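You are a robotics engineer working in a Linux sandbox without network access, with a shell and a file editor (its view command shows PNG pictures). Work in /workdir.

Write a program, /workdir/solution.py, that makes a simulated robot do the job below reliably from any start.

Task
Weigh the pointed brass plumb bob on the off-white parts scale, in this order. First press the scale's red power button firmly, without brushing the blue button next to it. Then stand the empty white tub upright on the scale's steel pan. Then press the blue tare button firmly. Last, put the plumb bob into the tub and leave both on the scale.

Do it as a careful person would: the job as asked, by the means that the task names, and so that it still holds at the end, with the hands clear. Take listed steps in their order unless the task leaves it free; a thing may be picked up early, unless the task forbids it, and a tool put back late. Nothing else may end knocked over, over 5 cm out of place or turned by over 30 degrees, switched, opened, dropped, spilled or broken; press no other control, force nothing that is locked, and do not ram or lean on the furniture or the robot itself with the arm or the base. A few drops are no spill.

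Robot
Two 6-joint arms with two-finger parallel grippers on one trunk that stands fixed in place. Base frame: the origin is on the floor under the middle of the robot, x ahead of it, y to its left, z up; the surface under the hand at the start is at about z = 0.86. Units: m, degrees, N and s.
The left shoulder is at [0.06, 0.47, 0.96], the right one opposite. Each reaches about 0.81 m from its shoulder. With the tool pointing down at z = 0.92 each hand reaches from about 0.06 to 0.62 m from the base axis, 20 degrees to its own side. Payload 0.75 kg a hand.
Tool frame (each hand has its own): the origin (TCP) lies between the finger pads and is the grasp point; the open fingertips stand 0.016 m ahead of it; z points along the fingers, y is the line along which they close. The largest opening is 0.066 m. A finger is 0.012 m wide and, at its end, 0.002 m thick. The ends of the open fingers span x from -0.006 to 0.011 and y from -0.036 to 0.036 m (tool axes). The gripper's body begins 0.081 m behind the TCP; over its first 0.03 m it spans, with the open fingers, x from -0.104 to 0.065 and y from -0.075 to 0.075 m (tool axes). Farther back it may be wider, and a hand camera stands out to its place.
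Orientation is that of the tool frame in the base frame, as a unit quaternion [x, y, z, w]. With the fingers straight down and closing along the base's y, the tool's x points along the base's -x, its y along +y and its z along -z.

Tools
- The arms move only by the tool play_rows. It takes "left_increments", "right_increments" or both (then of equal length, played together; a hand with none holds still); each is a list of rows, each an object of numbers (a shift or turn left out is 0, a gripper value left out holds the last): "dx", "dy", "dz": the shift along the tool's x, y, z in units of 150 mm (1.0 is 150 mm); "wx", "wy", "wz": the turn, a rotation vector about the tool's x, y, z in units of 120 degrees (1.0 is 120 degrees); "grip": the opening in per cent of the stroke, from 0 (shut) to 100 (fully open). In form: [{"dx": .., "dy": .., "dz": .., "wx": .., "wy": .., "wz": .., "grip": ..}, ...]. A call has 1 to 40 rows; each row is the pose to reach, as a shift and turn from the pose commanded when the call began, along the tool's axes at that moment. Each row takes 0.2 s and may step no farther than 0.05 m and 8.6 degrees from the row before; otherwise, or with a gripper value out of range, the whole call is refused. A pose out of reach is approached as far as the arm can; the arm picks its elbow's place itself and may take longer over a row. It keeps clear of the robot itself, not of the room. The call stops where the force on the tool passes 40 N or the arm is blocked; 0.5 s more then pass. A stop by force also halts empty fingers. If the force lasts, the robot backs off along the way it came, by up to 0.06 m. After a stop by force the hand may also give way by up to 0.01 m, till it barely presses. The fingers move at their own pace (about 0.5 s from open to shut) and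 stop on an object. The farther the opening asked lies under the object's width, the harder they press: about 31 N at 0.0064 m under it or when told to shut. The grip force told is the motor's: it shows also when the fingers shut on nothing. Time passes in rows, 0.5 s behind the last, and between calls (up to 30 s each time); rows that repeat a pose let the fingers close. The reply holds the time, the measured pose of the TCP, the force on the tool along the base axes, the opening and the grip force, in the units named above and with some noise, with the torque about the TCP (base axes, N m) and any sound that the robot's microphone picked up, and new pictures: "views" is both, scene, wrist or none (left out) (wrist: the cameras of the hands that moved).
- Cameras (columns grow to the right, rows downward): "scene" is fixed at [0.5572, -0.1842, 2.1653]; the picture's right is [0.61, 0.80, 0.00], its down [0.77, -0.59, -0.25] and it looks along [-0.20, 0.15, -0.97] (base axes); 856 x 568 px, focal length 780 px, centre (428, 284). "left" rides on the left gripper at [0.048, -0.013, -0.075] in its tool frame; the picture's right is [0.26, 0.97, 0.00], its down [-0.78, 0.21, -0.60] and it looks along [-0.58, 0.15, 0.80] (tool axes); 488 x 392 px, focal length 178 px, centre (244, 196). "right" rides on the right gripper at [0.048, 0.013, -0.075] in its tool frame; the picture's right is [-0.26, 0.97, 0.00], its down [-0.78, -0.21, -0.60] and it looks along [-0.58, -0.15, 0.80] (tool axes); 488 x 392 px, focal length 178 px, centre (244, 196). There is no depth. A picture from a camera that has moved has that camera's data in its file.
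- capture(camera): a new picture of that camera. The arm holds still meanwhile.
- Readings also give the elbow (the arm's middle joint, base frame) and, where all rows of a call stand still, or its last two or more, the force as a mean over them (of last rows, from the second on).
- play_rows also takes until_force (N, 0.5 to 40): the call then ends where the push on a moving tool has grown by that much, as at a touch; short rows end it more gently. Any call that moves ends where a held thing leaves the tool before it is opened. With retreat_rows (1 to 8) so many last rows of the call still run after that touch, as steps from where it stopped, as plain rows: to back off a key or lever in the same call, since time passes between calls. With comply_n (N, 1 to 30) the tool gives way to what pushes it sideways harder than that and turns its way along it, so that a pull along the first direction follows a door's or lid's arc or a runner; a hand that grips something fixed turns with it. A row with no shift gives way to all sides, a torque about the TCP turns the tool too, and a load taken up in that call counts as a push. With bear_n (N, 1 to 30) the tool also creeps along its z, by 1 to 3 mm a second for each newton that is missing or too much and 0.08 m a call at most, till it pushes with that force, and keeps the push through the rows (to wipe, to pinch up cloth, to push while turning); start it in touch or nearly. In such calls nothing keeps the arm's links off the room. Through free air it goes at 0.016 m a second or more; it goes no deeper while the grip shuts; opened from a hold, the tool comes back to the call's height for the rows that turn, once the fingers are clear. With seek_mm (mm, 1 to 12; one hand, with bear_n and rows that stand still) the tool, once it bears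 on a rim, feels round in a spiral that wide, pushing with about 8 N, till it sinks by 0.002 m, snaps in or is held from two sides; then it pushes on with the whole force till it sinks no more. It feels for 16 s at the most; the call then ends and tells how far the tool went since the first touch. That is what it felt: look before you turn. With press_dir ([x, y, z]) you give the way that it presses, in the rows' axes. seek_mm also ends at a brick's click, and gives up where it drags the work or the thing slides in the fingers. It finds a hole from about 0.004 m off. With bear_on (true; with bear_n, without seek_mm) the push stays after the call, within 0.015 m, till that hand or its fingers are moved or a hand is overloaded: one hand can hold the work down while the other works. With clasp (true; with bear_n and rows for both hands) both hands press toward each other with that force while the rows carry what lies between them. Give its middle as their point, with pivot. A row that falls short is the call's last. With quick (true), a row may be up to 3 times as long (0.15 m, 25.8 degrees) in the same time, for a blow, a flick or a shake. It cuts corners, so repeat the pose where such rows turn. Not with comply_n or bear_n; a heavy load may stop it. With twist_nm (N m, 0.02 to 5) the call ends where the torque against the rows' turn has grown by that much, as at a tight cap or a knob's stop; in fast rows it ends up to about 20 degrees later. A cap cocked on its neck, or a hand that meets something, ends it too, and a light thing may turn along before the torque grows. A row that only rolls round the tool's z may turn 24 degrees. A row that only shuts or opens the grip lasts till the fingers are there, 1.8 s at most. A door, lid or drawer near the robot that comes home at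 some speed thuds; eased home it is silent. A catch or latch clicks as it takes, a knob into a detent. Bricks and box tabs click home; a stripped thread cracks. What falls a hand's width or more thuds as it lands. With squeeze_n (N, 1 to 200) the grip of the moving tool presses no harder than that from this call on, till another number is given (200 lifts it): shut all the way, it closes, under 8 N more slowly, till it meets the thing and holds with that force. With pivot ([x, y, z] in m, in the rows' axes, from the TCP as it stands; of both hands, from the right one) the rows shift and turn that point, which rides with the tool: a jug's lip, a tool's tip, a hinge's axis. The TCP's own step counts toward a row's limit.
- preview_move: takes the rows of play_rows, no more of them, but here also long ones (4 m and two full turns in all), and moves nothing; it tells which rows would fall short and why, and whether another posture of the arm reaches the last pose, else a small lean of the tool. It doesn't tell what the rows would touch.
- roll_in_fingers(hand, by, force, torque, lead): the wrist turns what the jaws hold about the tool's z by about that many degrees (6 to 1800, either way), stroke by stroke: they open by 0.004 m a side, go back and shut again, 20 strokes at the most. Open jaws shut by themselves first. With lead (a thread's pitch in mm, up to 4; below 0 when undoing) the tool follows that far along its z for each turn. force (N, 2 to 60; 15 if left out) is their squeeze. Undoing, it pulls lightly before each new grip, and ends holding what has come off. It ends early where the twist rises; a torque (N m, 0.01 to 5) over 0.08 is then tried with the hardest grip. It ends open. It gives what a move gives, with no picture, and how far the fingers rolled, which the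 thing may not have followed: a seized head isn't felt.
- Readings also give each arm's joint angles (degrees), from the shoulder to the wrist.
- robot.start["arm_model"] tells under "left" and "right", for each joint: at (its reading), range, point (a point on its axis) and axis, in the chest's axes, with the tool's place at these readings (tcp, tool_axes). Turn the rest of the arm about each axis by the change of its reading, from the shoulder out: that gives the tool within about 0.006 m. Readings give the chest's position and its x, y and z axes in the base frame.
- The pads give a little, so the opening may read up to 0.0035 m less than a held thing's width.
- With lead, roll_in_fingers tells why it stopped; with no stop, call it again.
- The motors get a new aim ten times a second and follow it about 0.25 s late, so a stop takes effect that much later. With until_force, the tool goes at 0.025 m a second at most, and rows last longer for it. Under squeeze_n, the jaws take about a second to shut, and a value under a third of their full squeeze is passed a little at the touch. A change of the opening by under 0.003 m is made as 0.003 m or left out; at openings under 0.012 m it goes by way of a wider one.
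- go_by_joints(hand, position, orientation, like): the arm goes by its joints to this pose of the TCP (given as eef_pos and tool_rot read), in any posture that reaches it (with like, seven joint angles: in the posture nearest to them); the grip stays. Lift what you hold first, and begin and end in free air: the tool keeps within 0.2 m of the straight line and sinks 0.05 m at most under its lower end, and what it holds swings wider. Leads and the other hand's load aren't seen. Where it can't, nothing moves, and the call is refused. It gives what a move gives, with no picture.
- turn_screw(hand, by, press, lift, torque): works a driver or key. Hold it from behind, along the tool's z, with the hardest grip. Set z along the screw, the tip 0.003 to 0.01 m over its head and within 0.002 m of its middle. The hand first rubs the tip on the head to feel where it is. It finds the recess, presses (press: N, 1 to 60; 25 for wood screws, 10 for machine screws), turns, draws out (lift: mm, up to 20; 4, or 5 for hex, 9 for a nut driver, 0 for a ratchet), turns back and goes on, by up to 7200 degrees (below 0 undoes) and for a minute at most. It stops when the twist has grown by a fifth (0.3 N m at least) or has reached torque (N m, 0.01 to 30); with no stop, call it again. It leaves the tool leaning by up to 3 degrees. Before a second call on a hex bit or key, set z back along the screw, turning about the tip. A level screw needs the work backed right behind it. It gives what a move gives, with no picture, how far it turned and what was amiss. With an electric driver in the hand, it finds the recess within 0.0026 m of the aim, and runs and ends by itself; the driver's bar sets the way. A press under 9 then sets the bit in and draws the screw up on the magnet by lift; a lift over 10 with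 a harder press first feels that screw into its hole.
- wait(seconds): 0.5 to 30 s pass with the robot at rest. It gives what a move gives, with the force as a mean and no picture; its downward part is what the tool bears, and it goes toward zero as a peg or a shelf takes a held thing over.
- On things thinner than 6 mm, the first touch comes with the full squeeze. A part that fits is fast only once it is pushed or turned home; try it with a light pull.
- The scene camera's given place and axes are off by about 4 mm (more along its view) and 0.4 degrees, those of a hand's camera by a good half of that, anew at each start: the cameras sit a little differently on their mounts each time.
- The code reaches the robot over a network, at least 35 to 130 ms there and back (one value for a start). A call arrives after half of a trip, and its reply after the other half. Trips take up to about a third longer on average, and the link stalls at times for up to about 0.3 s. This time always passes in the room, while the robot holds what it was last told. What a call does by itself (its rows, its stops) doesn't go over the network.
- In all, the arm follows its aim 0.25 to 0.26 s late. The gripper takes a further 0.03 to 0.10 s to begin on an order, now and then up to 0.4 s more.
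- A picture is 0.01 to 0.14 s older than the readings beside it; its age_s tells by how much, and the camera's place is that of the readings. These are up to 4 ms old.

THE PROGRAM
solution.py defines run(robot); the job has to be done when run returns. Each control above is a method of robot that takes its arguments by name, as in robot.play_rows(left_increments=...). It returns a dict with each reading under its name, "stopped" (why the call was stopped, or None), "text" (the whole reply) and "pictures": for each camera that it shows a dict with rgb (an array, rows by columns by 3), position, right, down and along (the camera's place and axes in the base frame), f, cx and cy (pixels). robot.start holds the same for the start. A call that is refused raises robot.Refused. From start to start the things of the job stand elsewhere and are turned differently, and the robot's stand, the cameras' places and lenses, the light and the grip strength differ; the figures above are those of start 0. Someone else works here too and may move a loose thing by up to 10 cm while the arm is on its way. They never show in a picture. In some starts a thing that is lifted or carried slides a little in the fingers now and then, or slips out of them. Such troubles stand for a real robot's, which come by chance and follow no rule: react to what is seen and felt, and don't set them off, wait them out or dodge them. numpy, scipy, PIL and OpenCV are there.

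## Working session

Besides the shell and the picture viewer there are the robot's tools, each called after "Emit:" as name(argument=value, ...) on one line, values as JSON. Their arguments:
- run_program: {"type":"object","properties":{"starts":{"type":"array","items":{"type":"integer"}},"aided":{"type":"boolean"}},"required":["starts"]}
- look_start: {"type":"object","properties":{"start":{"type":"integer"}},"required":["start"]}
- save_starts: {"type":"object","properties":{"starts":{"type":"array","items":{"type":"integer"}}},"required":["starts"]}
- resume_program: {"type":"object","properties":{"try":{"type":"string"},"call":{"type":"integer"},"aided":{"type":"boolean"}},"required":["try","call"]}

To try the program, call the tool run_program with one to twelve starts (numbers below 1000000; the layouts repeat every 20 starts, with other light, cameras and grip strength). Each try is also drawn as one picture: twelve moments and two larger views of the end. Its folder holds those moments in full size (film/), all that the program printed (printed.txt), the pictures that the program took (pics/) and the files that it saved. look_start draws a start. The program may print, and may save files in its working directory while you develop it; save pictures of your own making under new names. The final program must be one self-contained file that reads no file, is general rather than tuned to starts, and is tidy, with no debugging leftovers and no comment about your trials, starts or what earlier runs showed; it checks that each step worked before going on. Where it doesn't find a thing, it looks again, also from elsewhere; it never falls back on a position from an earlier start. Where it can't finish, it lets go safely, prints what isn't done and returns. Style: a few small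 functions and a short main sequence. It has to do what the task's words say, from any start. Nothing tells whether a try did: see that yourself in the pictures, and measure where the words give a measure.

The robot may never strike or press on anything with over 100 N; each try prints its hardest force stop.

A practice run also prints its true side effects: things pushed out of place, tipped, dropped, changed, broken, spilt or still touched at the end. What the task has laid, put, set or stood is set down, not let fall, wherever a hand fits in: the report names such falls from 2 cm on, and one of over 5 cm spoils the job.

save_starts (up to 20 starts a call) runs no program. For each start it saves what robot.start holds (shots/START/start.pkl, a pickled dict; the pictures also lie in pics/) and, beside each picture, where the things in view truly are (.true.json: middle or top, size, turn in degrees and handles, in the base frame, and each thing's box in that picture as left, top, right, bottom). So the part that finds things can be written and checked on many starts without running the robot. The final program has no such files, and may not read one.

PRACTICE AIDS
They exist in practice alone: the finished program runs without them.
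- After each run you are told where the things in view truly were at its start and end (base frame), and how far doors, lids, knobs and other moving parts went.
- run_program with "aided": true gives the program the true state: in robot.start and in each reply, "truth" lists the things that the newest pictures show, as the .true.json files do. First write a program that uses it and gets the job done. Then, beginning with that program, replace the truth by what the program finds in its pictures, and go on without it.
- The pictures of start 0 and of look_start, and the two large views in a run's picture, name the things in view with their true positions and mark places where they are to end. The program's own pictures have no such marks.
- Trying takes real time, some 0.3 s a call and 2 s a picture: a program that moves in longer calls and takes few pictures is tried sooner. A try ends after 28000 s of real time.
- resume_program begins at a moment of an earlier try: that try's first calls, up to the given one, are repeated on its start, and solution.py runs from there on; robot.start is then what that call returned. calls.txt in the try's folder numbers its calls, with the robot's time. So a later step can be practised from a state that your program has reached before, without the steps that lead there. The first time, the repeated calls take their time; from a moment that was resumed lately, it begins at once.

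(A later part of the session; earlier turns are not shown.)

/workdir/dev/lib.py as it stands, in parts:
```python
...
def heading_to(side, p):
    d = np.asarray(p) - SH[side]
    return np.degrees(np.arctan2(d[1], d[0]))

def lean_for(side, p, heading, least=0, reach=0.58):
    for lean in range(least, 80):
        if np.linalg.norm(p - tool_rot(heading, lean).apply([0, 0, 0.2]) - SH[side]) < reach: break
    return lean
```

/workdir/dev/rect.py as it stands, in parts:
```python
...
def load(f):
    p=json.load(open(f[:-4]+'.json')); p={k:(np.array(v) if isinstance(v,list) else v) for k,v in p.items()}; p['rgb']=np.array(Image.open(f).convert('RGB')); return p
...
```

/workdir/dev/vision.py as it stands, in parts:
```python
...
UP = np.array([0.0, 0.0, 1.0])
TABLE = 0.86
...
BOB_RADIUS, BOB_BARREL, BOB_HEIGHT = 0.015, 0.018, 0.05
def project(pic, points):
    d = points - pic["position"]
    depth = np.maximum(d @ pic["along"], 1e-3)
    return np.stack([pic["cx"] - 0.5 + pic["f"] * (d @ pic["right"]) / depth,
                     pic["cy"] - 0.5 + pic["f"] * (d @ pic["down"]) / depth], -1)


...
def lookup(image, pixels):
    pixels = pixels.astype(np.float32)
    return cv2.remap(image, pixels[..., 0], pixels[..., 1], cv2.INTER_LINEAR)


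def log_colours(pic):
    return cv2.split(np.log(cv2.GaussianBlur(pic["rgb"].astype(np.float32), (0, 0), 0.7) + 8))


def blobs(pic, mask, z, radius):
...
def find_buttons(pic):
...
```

View /workdir/pics/v.png

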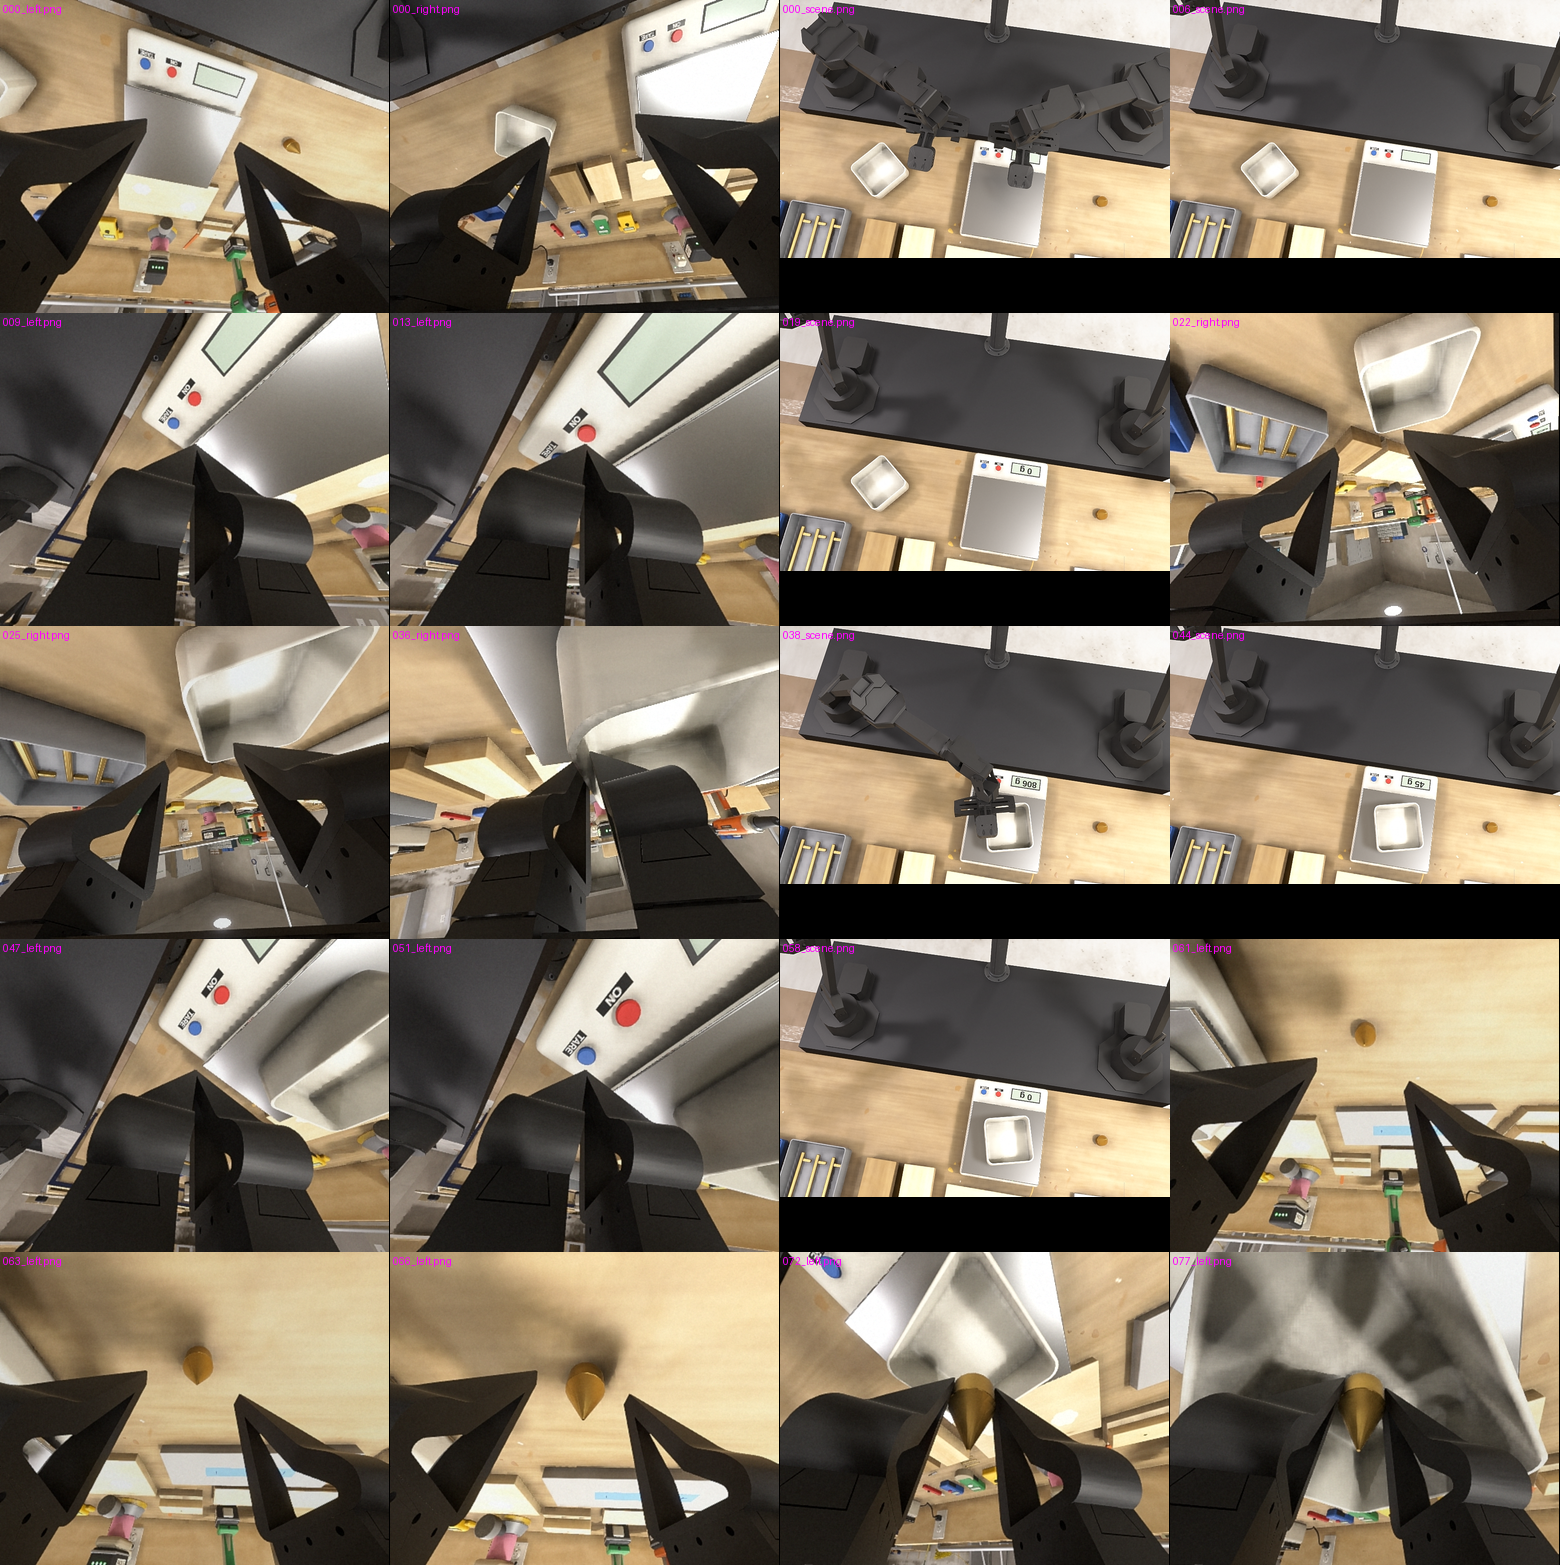

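```bash
cd /workdir; cat > dev/test_btn.py <<'E'
import sys,pickle,glob,time; sys.path.insert(0,'dev')
from vision import *
np.set_printoptions(precision=1,suppress=True,linewidth=160)
for d in sorted(glob.glob('runs/00[56]*')):
    out=[]
    for r in pickle.load(open(d+'/log.pkl','rb')):
        if r['tag'] in sys.argv[1:]:
            red=np.array(r['truth']['scale power button']['centre']); blue=np.array(r['truth']['scale tare button']['centre'])
            f=find_buttons(r['pic'])
            if f is None: out.append(r['tag'][-5:]+' None')
            else: out.append(f"{r['tag'][-5:]} {r['side'][0]} {(f[0]-red)[:2]*1000} {np.linalg.norm(f[0]-f[1])*1000:.1f}")
    print(d[-7:],*out,sep=' | ')
E
python3 dev/test_btn.py button100 button25; python3 dev/test_btn.py scene_start scene_power scene_tub scene_end
```

```text
start16 | on100 l [9.  1.3] 41.9 | ton25 None | on100 l [ 9.9 -0.3] 42.2 | ton25 l [ 4.2 -1.5] 41.8
_start0 | on100 l [4.5 5.1] 42.6 | ton25 None | on100 r [-0.3 -1.9] 43.3 | ton25 None
start10 | on100 l [ 8.4 17.6] 41.6 | ton25 None | on100 r [ 9.6 -1.1] 43.3 | ton25 None
start13 | on100 l [-5.8 -9.4] 44.0 | ton25 None
start14 | on100 r [7.6 3.6] 42.3 | ton25 r [3.4 3. ] 41.8 | on100 r [7.2 1.7] 42.0 | ton25 None
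_start2 | on100 l [ 5.6 -5.1] 44.0 | ton25 None | on100 l [ 6.5 -5. ] 44.1 | ton25 l [ 4.4 -5. ] 44.6
_start3 | on100 l [1.  5.8] 42.3 | ton25 None | on100 r [-9.3 -4.3] 42.7 | ton25 None
_start4 | on100 r [-5.3 -5.8] 42.4 | ton25 r [-0.6 -7.8] 42.3 | on100 r [-9.4 -6.6] 42.4 | ton25 r [-5.8 -9.1] 41.0
_start5 | on100 l [5.8 0.8] 41.9 | ton25 None | on100 r [-2.  -6.5] 42.6 | ton25 r [-0.9 -4.5] 42.7
_start6 | on100 r [ -3.1 -14.9] 43.0 | ton25 r [  1.9 -12.7] 43.4 | on100 r [ -3.1 -14. ] 42.2 | ton25 r [  0.6 -14.2] 41.2
_start7 | on100 l [ 3.8 -4.2] 42.9 | ton25 None | on100 r [-1.1  5.7] 43.2 | ton25 None
_start8 | on100 l [-2.2  4.7] 44.0 | ton25 l [-0.9  4.5] 43.1 | on100 r [-0.8  1.6] 43.4 | ton25 None
_start9 | on100 r [-1.5  3.4] 43.4 | ton25 r [-0.9  1.1] 44.0 | on100 r [0.5 5. ] 43.5 | ton25 r [1.2 0.8] 43.8
start16 | start r [4.7 1.9] 43.0 | power l [4.7 1.9] 43.0 | e_tub r [4.7 1.8] 42.9 | e_end l [4.8 1.6] 43.0
_start0 | start r [ 4.  -5.3] 42.9 | power l [ 4.  -5.3] 42.9 | e_tub r [ 4.  -5.3] 42.9
start10 | start r [-2.5 -0.2] 43.3 | power l [-2.5 -0.2] 43.3 | e_tub r [-2.5 -0.2] 43.3 | e_end l [-2.4 -0.1] 43.2
start13 | start r [-4.   5.6] 43.7 | power l [-4.   5.6] 43.7
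start14 | start r [3.4 4.6] 42.7 | power r [3.3 4.7] 42.7 | e_tub r [3.2 4.6] 42.6 | e_end l [3.4 4.8] 42.7
_start2 | start r [ 5.2 -0.4] 43.1 | power l [ 5.2 -0.4] 43.1 | e_tub r [ 5.1 -0.4] 43.1 | e_end l [ 5.2 -0.5] 43.0
_start3 | start r [-15.2  -1. ] 42.9 | power l [-15.3  -1.3] 43.0 | e_tub r [-15.3  -1.1] 43.2 | e_end l [-15.1  -1.1] 43.3
_start4 | start r [6.9 1.5] 43.4 | power r [6.8 1.4] 43.4 | e_tub r [6.9 1.5] 43.4
_start5 | start r [-3.4  5.5] 43.2 | power l [-3.3  5.5] 43.4 | e_tub r [-3.3  5.5] 43.3 | e_end l [-3.2  5.3] 43.3
_start6 | start r [-6.7 -7.5] 43.0 | power r [-6.7 -7. ] 43.0 | e_tub r [-6.7 -7.1] 42.7 | e_end l [-6.7 -7.1] 42.7
_start7 | start r [-1.7  0.4] 43.0 | power l [-1.8  0.5] 43.1 | e_tub r [-1.7  0.5] 43.1 | e_end l [-1.8  0.3] 42.9
_start8 | start r [ 1.1 -3.4] 43.0 | power l [ 1.5 -3.3] 43.4 | e_tub r [ 1.5 -3.3] 43.4 | e_end l [ 1.5 -3.3] 43.4
_start9 | start r [-2.6  3.5] 43.1 | power r [-2.5  3.5] 43.1 | e_tub r [-2.6  3.5] 43.1 | e_end l [-2.6  3.5] 43.1
```

```bash
cd /workdir; cat runs/006_start2/out.txt | head -70; for s in 0 3 4 5 6 7 8 9 10; do python3 - <<E
import pickle,numpy as np,re
np.set_printoptions(precision=1,suppress=True)
L=pickle.load(open('runs/006_start$s/log.pkl','rb'))
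b=[r for r in L if r['tag']=='button25']
lines=[l for l in open('runs/006_start$s/out.txt') if l.startswith('bear')]
P=[np.array([float(x) for x in re.search(r'\[(.*?)\]',l).group(1).split()]) for l in lines]
print($s,[(P[i]-b[j]['pos'])*1000 for j,i in ((0,0),(1,2)) if j<len(b) and i<len(P)])
E
done
```

```text
bear l t 19.7 [0.2478 0.0655 0.9264]  Fz 17.2 w 0.0 click 
0.003
tub heading 50.99999999999999 35.00541645258462 place 15 lean 32
grip r t 37.2 [ 0.3902 -0.3048  0.9062]  Fz 2.1 w 0.002  
weighing tub [0.385, 0.105, 0.971] -77.0 1 [0.939, 1.003] 0.0
bear r t 47.6 [0.3989 0.0473 0.9686]  Fz 1.2 w 0.002  
weighing tub [0.385, 0.107, 0.953] -76.0 1 [0.923, 0.984] 0.0013
grip r t 49.1 [0.3988 0.0474 0.9688]  Fz 2.2 w 0.0261  
bear l t 66.3 [0.2499 0.0207 0.9267]  Fz 16.1 w 0.0 click 
0.003
bob lean 5
grip l t 80.8 [0.3309 0.382  0.8778]  Fz 5.4 w 0.0285  
plumb bob [0.385, 0.109, 1.044] 91.0 1 [1.019, 1.069] 0.0001
bear l t 91.7 [0.3851 0.1079 0.9455]  Fz 6.6 w 0.0285  
plumb bob [0.385, 0.109, 0.952] 90.0 1 [0.927, 0.978] 0.0007
grip l t 93.1 [0.3855 0.1078 0.9447]  Fz 4.9 w 0.0406  
0 [array([  0.3,  -0.2, -27.3]), array([ -0.3,  -0.2, -25.3])]
3 [array([  0.2,   0.2, -26.3]), array([  0.2,  -0.1, -24.9])]
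4 [array([  0.5,   0.1, -28.5]), array([  1. ,   0.5, -28.6])]
5 [array([ -0.4,  -0.2, -30. ]), array([  0.2,   1. , -29. ])]
6 [array([  0.7,   0.2, -33.1]), array([  0.6,   0.7, -31.2])]
7 [array([  1.,   0., -30.]), array([  0.3,  -0.3, -26.2])]
8 [array([  1.4,  -2.1, -26.9]), array([  0.1,  -0.3, -22.3])]
9 [array([  3.1,   3.7, -27.2]), array([  0.4,   0.1, -26.3])]
10 [array([ -1. ,  -1.4, -33. ]), array([  0.4,   0.2, -26.6])]
```

```bash
cd /workdir; python3 - <<'E'
import json,glob,numpy as np,sys
sys.path.insert(0,'dev')
exec(open('dev/lib.py').read())
seen=set()
for s in range(20):
    T={}
    for f in glob.glob(f'shots/{s}/pics/*.true.json'):
        for t in json.load(open(f))['things']: T[t['name']]=t
    pan=np.array(T['scale']['top']); red=pan+[-.135,-.035,-.013]
    tub=T.get('weighing tub'); bob=T.get('plumb bob')
    b=pan+[0,0,.024]
    hl=heading_to('left',b); hr=heading_to('right',red)
    print(s,'pan',pan[:2],'tub',tub and (tub['centre'][:2],tub['yaw']),'bob',bob and bob['centre'][:2],'Lh %.0f lean %d'%(hl,lean_for('left',b,hl,0,.59)),'redR h %.0f lean %d/%d'%(hr,lean_for('right',red+[0,0,.016],hr,0,.59),lean_for('right',red+[0,0,.1],hr,0,.59)))
E
```

```text
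0 pan [0.435 0.05 ] tub ([0.404, -0.182], -68.0) bob [0.359, 0.209] Lh -48 lean 2 redR h 64 lean 0/3
1 pan [0.435 0.1  ] tub ([0.324, -0.197], -167.0) bob [0.382, 0.297] Lh -45 lean 0 redR h 66 lean 6/15
2 pan [0.385 0.1  ] tub ([0.347, -0.269], -39.0) bob [0.331, 0.382] Lh -49 lean 0 redR h 70 lean 1/10
3 pan [0.385 0.05 ] tub ([0.349, -0.266], 31.0) bob [0.271, 0.291] Lh -52 lean 0 redR h 69 lean 0/0
4 pan [0.385 0.   ] tub ([0.299, -0.187], -179.0) bob [0.424, 0.324] Lh -55 lean 4 redR h 66 lean 0/0
5 pan [0.435 0.05 ] tub ([0.357, -0.314], -90.0) bob [0.342, 0.256] Lh -48 lean 2 redR h 64 lean 0/3
6 pan [0.435 0.   ] tub ([0.383, -0.301], -169.0) bob [0.269, 0.267] Lh -51 lean 12 redR h 61 lean 0/0
7 pan [0.385 0.05 ] tub ([0.252, -0.262], -1.0) bob [0.377, 0.268] Lh -52 lean 0 redR h 69 lean 0/0
8 pan [0.485 0.05 ] tub ([0.46, -0.253], 70.0) bob [0.448, 0.3] Lh -45 lean 11 redR h 59 lean 0/9
9 pan [0.535 0.   ] tub ([0.414, -0.352], -4.0) bob [0.556, 0.283] Lh -45 lean 31 redR h 52 lean 0/6
10 pan [0.435 0.05 ] tub ([0.355, -0.206], 165.0) bob [0.484, 0.339] Lh -48 lean 2 redR h 64 lean 0/3
11 pan [0.385 0.05 ] tub ([0.283, -0.289], -164.0) bob [0.301, 0.257] Lh -52 lean 0 redR h 69 lean 0/0
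12 pan [0.435 0.1  ] tub ([0.398, -0.209], -6.0) bob [0.354, 0.456] Lh -45 lean 0 redR h 66 lean 6/15
13 pan [0.385 0.05 ] tub ([0.384, -0.256], 133.0) bob [0.313, 0.35] Lh -52 lean 0 redR h 69 lean 0/0
14 pan [0.385 0.   ] tub ([0.321, -0.352], 98.0) bob [0.374, 0.197] Lh -55 lean 4 redR h 66 lean 0/0
15 pan [0.435 0.   ] tub ([0.353, -0.283], -120.0) bob [0.442, 0.24] Lh -51 lean 12 redR h 61 lean 0/0
16 pan [0.385 0.15 ] tub ([0.36, -0.143], -16.0) bob [0.239, 0.314] Lh -45 lean 0 redR h 72 lean 14/22
17 pan [0.385 0.05 ] tub ([0.36, -0.172], -141.0) bob [0.304, 0.197] Lh -52 lean 0 redR h 69 lean 0/0
18 pan [0.385 0.05 ] tub ([0.353, -0.256], -23.0) bob [0.242, 0.297] Lh -52 lean 0 redR h 69 lean 0/0
19 pan [0.385 0.   ] tub ([0.306, -0.293], -125.0) bob [0.383, 0.24] Lh -55 lean 4 redR h 66 lean 0/0
```

```bash
cd /workdir; cat >> dev/vision.py <<'E'


def bob_points(pose, lying):
    """pose: x, y, z of the barrel's foot level, yaw"""
    ring = BOB_RADIUS * np.exp(2j * np.pi * np.arange(24) / 24)
    ends = [np.c_[ring.real, ring.imag, np.full(24, z)] for z in (-BOB_BARREL / 2, BOB_BARREL / 2)]
    body = np.vstack(ends + [UP * (BOB_HEIGHT - BOB_BARREL / 2)])
    if lying:
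        return Rot.from_euler("ZY", [pose[3], 90], degrees=True).apply(body) + pose[:3] + UP * BOB_RADIUS
    return body + pose[:3] + UP * BOB_BARREL / 2


def fit_bob(pic, brass, mask, guess, lying):
    ways = np.array([[np.cos(a), np.sin(a)] for a in np.arange(20) * np.pi / 10])
    reach = (np.argwhere(mask)[:, ::-1] @ ways.T).max(0) + 0.3
    radius = pic["f"] * BOB_RADIUS / ((guess[:3] - pic["position"]) @ pic["along"])

    def misfit(pose):
        outline = (project(pic, bob_points(pose, lying)) @ ways.T).max(0)
        return np.r_[(outline - reach) / (0.5 + 0.03 * radius), (pose[2] - guess[2]) / 0.005]

    fit = least_squares(misfit, guess, x_scale=[0.01, 0.01, 0.01, 30], loss="soft_l1", max_nfev=20)
    corners = project(pic, bob_points(fit.x, lying))
    edge, middle = corners[(corners @ ways.T).argmax(0)], corners.mean(0)
    inner, outer = (lookup(brass, (middle + k * (edge - middle))[None])[0] for k in (0.6, 1.5))
    return np.percentile(inner - outer, 35), fit.cost / len(ways), fit.x


def find_bob(pic, level=TABLE, near=None, reach=0.12):
    r, g, b = log_colours(pic)
    brass = (g - b) * (r > g)
    found = []
    for limit in (0.35, 0.45, 0.55, 0.65):
        mask = cv2.morphologyEx((brass > limit).astype(np.uint8), cv2.MORPH_OPEN, np.ones((3, 3)))
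        for place, blob in blobs(pic, mask, level + 0.02, BOB_RADIUS):
            if near is None or np.linalg.norm((place - near)[:2]) < reach:
                for lying, yaw in [(False, 0)] + [(True, a) for a in (0, 120, 240)]:
                    contrast, cost, pose = fit_bob(pic, brass, blob, np.r_[place[:2], level, yaw], lying)
                    found.append((contrast - 0.3 * cost - 0.05 * lying, contrast, cost, limit, lying, pose))
    return sorted(found, key=lambda f: -f[0])
E
cat > dev/test_bob.py <<'E'
import sys,pickle,glob,time; sys.path.insert(0,'dev')
from vision import *
np.set_printoptions(precision=1,suppress=True,linewidth=160)
for d in sorted(glob.glob('runs/00[56]*')):
    for r in pickle.load(open(d+'/log.pkl','rb')):
        if r['tag'] in sys.argv[1:]:
            t=r['truth'].get('plumb bob')
            if not t: continue
            c=np.array(t['centre'])-[0,0,.025]; t0=time.time()
            F=find_bob(r['pic'])
            good=[f for f in F if np.linalg.norm(f[5][:2]-c[:2])<.04]; bad=[f for f in F if np.linalg.norm(f[5][:2]-c[:2])>=.04]
            fm=lambda f:f"{f[0]:.2f} c{f[1]:.2f} e{f[2]:.2f} t{f[3]} {'L' if f[4] else 'U'} {(f[5][:3]-c)*1000}"
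            print(d[-7:],r['tag'],fm(good[0]) if good else None,'lying %.2f'%max([f[0] for f in good if f[4]],default=-9),'| bad',fm(bad[0]) if bad else None,round(time.time()-t0,1))
E
python3 dev/test_bob.py scene_start bob130 bob60 bob20
```

```text
start16 scene_start 0.33 c0.35 e0.07 t0.35 U [ 4.3  3.5 -0.7] lying -0.66 | bad -0.20 c0.04 e0.64 t0.35 L [ 405.5 -670.3    1.1] 0.5
start16 bob130 0.50 c0.52 e0.09 t0.45 U [11.   7.4 -5.6] lying -0.30 | bad -0.10 c0.26 e1.03 t0.55 L [ 705.3 -113.4  -22.9] 0.4
start16 bob60 0.46 c0.51 e0.18 t0.45 U [ 7.2  3.3 -5.7] lying -0.11 | bad 0.10 c0.39 e0.80 t0.55 L [ 844.4 -156.   -40.2] 0.3
start16 bob20 0.33 c0.43 e0.34 t0.55 U [ 4.2  0.9 -6.7] lying 0.04 | bad 0.20 c0.48 e0.75 t0.45 L [ 842.2 -172.   -26.4] 0.4
_start0 scene_start 0.48 c0.49 e0.04 t0.35 U [ 4.6 -6.2 -0. ] lying -0.73 | bad -0.45 c0.01 e1.54 t0.35 U [ 195.7 -485.6   -5.2] 0.3
_start0 bob130 0.46 c0.48 e0.08 t0.45 U [ 3.8  4.2 -4.9] lying -0.12 | bad -0.02 c0.07 e0.16 t0.35 L [ 1253.5 -1936.1    -0.4] 0.4
_start0 bob60 0.34 c0.39 e0.17 t0.45 U [ 5.3 -0.6 -5.6] lying 0.27 | bad -0.02 c0.48 e1.50 t0.65 L [ 38.6 -10.8 -36.1] 0.3
start10 scene_start 0.54 c0.55 e0.04 t0.35 U [-2.   1.2  0.3] lying -0.92 | bad -0.54 c0.10 e1.97 t0.35 L [  224.6 -1214.    -45.1] 0.2
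start10 bob130 0.54 c0.58 e0.13 t0.45 U [-4.6 12.  -3.9] lying -0.06 | bad -0.03 c0.25 e0.75 t0.45 L [780.7 292.8 -41.7] 0.5
start10 bob60 0.49 c0.55 e0.20 t0.55 U [-2.6  8.1 -5.2] lying 0.08 | bad 0.02 c0.23 e0.54 t0.45 L [1034.3  362.7  -47.1] 0.4
start10 bob20 0.50 c0.64 e0.47 t0.55 U [-2.8  4.8 -2.8] lying 0.22 | bad 0.25 c0.35 e0.17 t0.45 L [937.5 331.    2.3] 0.3
start13 scene_start 0.44 c0.47 e0.11 t0.35 U [-3.5  8.3  1.3] lying -0.55 | bad -0.29 c0.23 e1.74 t0.35 U [ 206.4 -760.9    2.4] 0.7
start14 scene_start 0.53 c0.55 e0.07 t0.45 U [ 1.8  5.2 -1.9] lying -0.91 | bad 0.38 c1.10 e2.25 t0.65 L [ 400.2 -347.7   51.8] 1.1
start14 bob130 0.44 c0.51 e0.21 t0.45 U [ 0.1 -8.2 -0.6] lying 0.13 | bad -0.05 c0.33 e1.10 t0.55 L [ 603.6 -128.1  -56.9] 0.5
start14 bob60 0.43 c0.52 e0.28 t0.55 U [ 2.3 -4.3 -2.1] lying 0.32 | bad -0.00 c0.35 e1.01 t0.55 L [ 564.6 -170.6  -40.4] 0.4
start14 bob20 0.38 c0.48 e0.32 t0.65 U [ 3.8 -1.1 -1.1] lying -0.23 | bad 0.10 c0.39 e0.79 t0.55 L [ 719.5 -131.4  -51.7] 0.4
_start2 scene_start 0.55 c0.58 e0.10 t0.45 U [ 4.   1.9 -1.8] lying -0.80 | bad -0.99 c0.07 e3.38 t0.35 L [ 199.8 -755.6   -0.2] 0.4
_start2 bob130 0.62 c0.63 e0.04 t0.45 U [ 7.9  2.2 -2.3] lying -0.22 | bad 0.65 c0.86 e0.52 t0.65 L [ 544.6 -423.5    5.6] 0.7
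_start2 bob60 0.56 c0.59 e0.12 t0.65 U [ 9.8  0.2 -7.5] lying -0.02 | bad 0.82 c1.01 e0.47 t0.65 L [ 543.5 -443.4    0.6] 0.5
_start2 bob20 0.36 c0.39 e0.12 t0.55 U [ 6.2 -1.  -0.5] lying 0.19 | bad 0.56 c0.88 e0.89 t0.65 L [ 493.9 -413.6    7.4] 0.5
_start3 scene_start 0.49 c0.51 e0.07 t0.35 U [-16.5  -1.7   0.5] lying -0.69 | bad -0.79 c0.25 e3.30 t0.45 L [ 262.1 -707.8    2.9] 0.3
_start3 bob130 0.57 c0.59 e0.04 t0.45 U [ 1.   5.6 -2.3] lying -0.29 | bad -0.04 c0.16 e0.47 t0.35 L [675.2 -75.  -16.3] 0.4
_start3 bob60 0.54 c0.56 e0.08 t0.55 U [ 1.6  2.9 -3.1] lying -0.17 | bad 0.14 c0.24 e0.16 t0.35 L [ 1553.  -2730.1     0.5] 0.4
_start3 bob20 0.41 c0.46 e0.16 t0.45 U [-0.8  2.1  1.2] lying 0.13 | bad 0.11 c0.44 e0.95 t0.45 L [ 788.7 -238.2  -57.4] 0.4
_start4 scene_start 0.59 c0.62 e0.08 t0.45 U [ 9.3  3.4 -1.3] lying -0.54 | bad -0.47 c0.18 e2.16 t0.35 U [ 478.2 -139.6  -55.2] 0.7
_start4 bob130 0.49 c0.57 e0.27 t0.45 U [ 16.8  -7.6 -10.5] lying 0.02 | bad 0.43 c0.66 e0.57 t0.65 L [ 509.3 -453.7   43.7] 0.5
_start4 bob60 0.33 c0.65 e1.04 t0.45 U [ 13.6  -8.3 -10.4] lying 0.26 | bad 0.06 c0.37 e0.85 t0.55 L [ 699.2 -284.4  -29.2] 0.5
_start5 scene_start 0.49 c0.51 e0.06 t0.35 U [-3.6  7.9  1.4] lying -0.54 | bad -0.22 c0.23 e1.48 t0.45 U [ 219.7 -479.    -7.7] 0.2
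_start5 bob130 0.53 c0.56 e0.11 t0.55 U [ 9.8  3.6 -7.9] lying -0.17 | bad 0.04 c0.18 e0.32 t0.35 L [708.  -42.8  -9.5] 0.4
_start5 bob60 0.45 c0.52 e0.23 t0.35 U [3.1 2.5 0.5] lying 0.20 | bad 0.09 c0.38 e0.80 t0.55 L [ 760.  -183.7  -44.9] 0.4
_start5 bob20 0.32 c0.43 e0.35 t0.55 U [ 4.7 -0.2 -4.1] lying -0.01 | bad 0.17 c0.50 e0.93 t0.45 L [ 865.3 -222.4  -49. ] 0.3
_start6 scene_start 0.49 c0.51 e0.09 t0.35 U [-6.8 -8.4  0. ] lying -1.00 | bad -0.17 c0.90 e3.40 t0.65 L [ 514.9 -452.7  146.1] 0.5
_start6 bob130 0.39 c0.43 e0.13 t0.45 U [-0.4  8.1 -5. ] lying 0.00 | bad -0.01 c0.20 e0.55 t0.35 L [ 574.4 -194.3  -17.8] 0.3
_start6 bob60 0.36 c0.41 e0.16 t0.35 U [-2.5  8.6  1.7] lying 0.16 | bad 0.06 c0.22 e0.37 t0.45 L [1251.   311.6  -10.4] 0.3
_start6 bob20 0.29 c0.41 e0.39 t0.55 U [ 0.3  6.2 -1.1] lying -0.36 | bad 0.25 c0.40 e0.34 t0.45 L [ 540.9 -360.1   -9.9] 0.2
_start7 scene_start 0.53 c0.56 e0.08 t0.35 U [-3.6  1.2 -2. ] lying -0.91 | bad -0.84 c0.31 e3.65 t0.65 L [ 165.7 -526.9 -113.9] 0.3
_start7 bob130 0.57 c0.59 e0.05 t0.35 U [ 7.4  1.7 -3. ] lying -0.22 | bad -0.09 c0.33 e1.23 t0.55 L [ 625.1 -158.6  -54.1] 0.3
_start7 bob60 0.59 c0.62 e0.08 t0.35 U [ 2.6 -0.4 -1.6] lying -0.11 | bad 0.05 c0.43 e1.09 t0.55 L [ 753.8 -196.8  -67.9] 0.3
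_start7 bob20 0.44 c0.49 e0.18 t0.45 U [ 1.7 -1.2 -3.4] lying 0.17 | bad 0.06 c0.39 e0.95 t0.55 L [ 842.9 -225.9  -62.7] 0.3
_start8 scene_start 0.50 c0.51 e0.05 t0.35 U [ 2.7 -2.  -0.6] lying -0.67 | bad -0.13 c0.36 e1.49 t0.35 L [495.2 183.2   0.3] 0.5
_start8 bob130 0.48 c0.50 e0.09 t0.45 U [-3.4  0.5 -4.4] lying 0.29 | bad -0.06 c0.29 e1.01 t0.45 L [ 623.9 -205.6  -59.1] 0.4
_start8 bob60 0.50 c0.52 e0.07 t0.45 U [-3.4  1.9 -1.9] lying 0.26 | bad 0.08 c0.22 e0.31 t0.45 L [773.2 374.1  -1.2] 0.3
_start8 bob20 0.40 c0.43 e0.10 t0.45 U [-4.1  2.8  0.6] lying 0.29 | bad 0.43 c0.75 e0.89 t0.65 L [ 433.5 -311.3   11.3] 0.4
_start9 scene_start 0.53 c0.54 e0.03 t0.35 U [-4.8  4.5  0.6] lying -0.93 | bad -0.40 c0.01 e1.21 t0.35 L [ 148.2 -613.1    8.2] 0.6
_start9 bob130 0.61 c0.67 e0.19 t0.35 U [ 3.6  0.6 -2.2] lying 0.28 | bad 0.45 c0.57 e0.23 t0.65 L [ 573.7 -448.    -3.2] 0.3
_start9 bob60 0.49 c0.62 e0.42 t0.55 U [ 19.1   1.7 -14.1] lying -0.14 | bad 0.61 c0.78 e0.41 t0.65 L [ 494.  -398.4    4.2] 0.3
_start9 bob20 0.20 c0.29 e0.30 t0.35 U [ 6.2  5.6 -4.4] lying -0.42 | bad 0.59 c0.72 e0.28 t0.65 L [ 543.1 -416.2    1.8] 0.2
```

```bash
cd /workdir; cat > dev/show_bob.py <<'E'
import sys,pickle,glob,time; sys.path.insert(0,'dev')
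from vision import *
tiles=[]
for d in sorted(glob.glob('runs/00[56]*')):
    for r in pickle.load(open(d+'/log.pkl','rb')):
        if r['tag'] in sys.argv[1:]:
            c=np.array(r['truth']['plumb bob']['centre'])-[0,0,.025]
            F=find_bob(r['pic'],near=c,reach=.04); f=F[0]
            P=project(r['pic'],bob_points(f[5],f[4])); m=P.mean(0).astype(int)+[0,10]; K=3
            x0,y0=m-55
            rr,g,b=log_colours(r['pic']); Y=np.repeat(np.clip((g-b)*230,0,255).astype(np.uint8)[...,None],3,2)
            for im in (r['pic']['rgb'],Y):
                im=cv2.copyMakeBorder(im,60,60,60,60,0)
                t=cv2.resize(im[y0+60:y0+170,x0+60:x0+170],None,fx=K,fy=K,interpolation=cv2.INTER_CUBIC)
                H=cv2.convexHull((((P-[x0,y0])+.5)*K).astype(np.int32))
                if im[100,100,0]==im[100,100,2]: cv2.polylines(t,[H],True,(255,0,0),1)
                cv2.putText(t,d[-2:]+' %.2f'%f[3],(3,15),0,.5,(0,0,255)); tiles.append(t)
while len(tiles)%4: tiles.append(tiles[0]*0)
cv2.imwrite('pics/v.png',np.vstack([np.hstack(tiles[i:i+4]) for i in range(0,len(tiles),4)])[...,::-1])
E
python3 dev/show_bob.py bob20
```

```text
(no output)
```

View /workdir/pics/v.png

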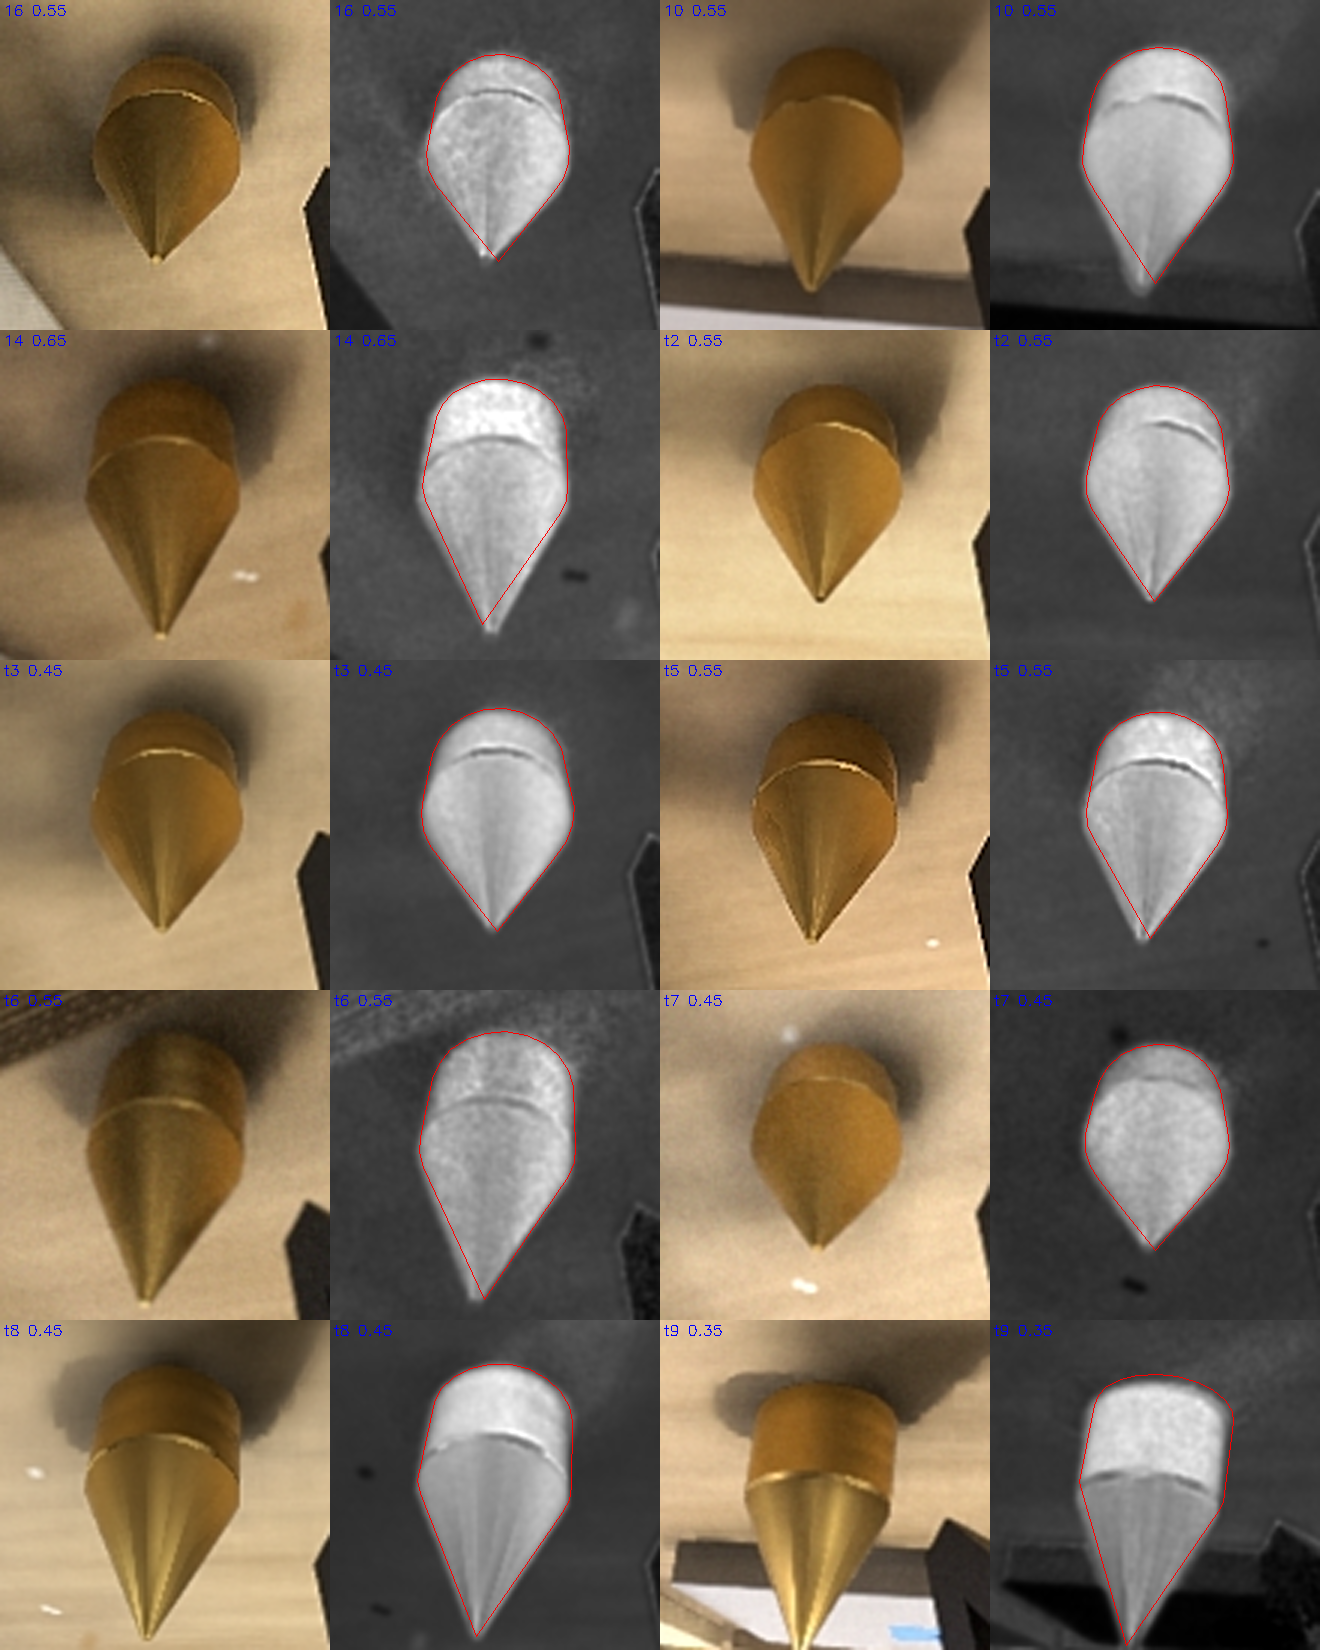

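```bash
cd /workdir; cat > dev/test_lcd.py <<'E'
import sys,pickle,glob,time; sys.path.insert(0,'dev')
from vision import *
def strip(pic,red,blue):
    left=(red-blue)/np.linalg.norm(red-blue); ahead=np.cross(left,UP)
    a,l=np.meshgrid(np.arange(-20,21),np.arange(-50,51),indexing='ij')
    P=red+left*(0.078+l[...,None]*.001)+ahead*(-0.008+a[...,None]*.001)-UP*.003
    return lookup(log_colours(pic)[0],project(pic,P))
rows=[]
for d in sorted(glob.glob('runs/00[56]*')):
    row=[];o=[]
    for r in pickle.load(open(d+'/log.pkl','rb')):
        if r['tag'] in ('scene_start','scene_power','scene_tub','scene_tare','scene_end'):
            s=strip(r['pic'],*find_buttons(r['pic']))
            row.append(cv2.resize(np.clip(np.exp(s)-8,0,255).astype(np.uint8),None,fx=3,fy=3))
            c=s[13:28,15:86]; ink=(np.percentile(c,90)-c).mean(0) ; w=np.flatnonzero(ink>0.4*ink.max())
            o.append(f"{ink.max():.3f} {w[0]-35}..{w[-1]-35}")
    print(d[-7:],*o,sep=' | ')
    while len(row)<5: row.append(row[0]*0)
    rows.append(np.hstack(row))
cv2.imwrite('pics/v.png',np.vstack(rows))
E
python3 dev/test_lcd.py
```

```text
start16 | 0.013 -35..-32 | 0.499 -13..19 | 0.535 -21..20 | 0.473 -13..19 | 0.554 -27..19
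_start0 | 0.032 -35..-8 | 1.004 -14..18 | 1.030 -21..20 | 0.992 -14..18
start10 | 0.036 -34..19 | 0.038 -34..14 | 0.044 -34..11 | 0.036 -35..14 | 0.032 -35..9
start13 | 0.029 -35..1 | 0.602 -14..20
start14 | 0.018 -34..10 | 0.996 -14..18 | 1.086 -21..19 | 0.986 -14..18 | 1.010 -28..30
_start2 | 0.013 -34..4 | 1.111 -13..19 | 1.072 -21..20 | 1.123 -13..19 | 1.043 -28..31
_start3 | 0.021 -35..35 | 0.668 -14..19 | 0.662 -22..20 | 0.653 -14..18 | 0.646 -29..31
_start4 | 0.014 -34..9 | 1.272 -14..19 | 1.290 -21..19 | 1.248 -14..19
_start5 | 0.031 -35..-2 | 1.165 -13..19 | 1.239 -20..20 | 1.122 -13..20 | 1.111 -27..33
_start6 | 0.025 -35..18 | 0.025 -35..27 | 0.022 -35..18 | 0.023 -35..25 | 0.031 -35..16
_start7 | 0.017 -34..32 | 0.955 -14..18 | 1.019 -21..20 | 1.010 -14..18 | 0.925 -28..31
_start8 | 0.048 -35..-10 | 0.620 -14..19 | 0.617 -21..21 | 0.622 -14..19 | 0.610 -28..32
_start9 | 0.015 -35..25 | 0.677 -14..19 | 0.704 -21..20 | 0.701 -14..19 | 0.678 -28..31
```

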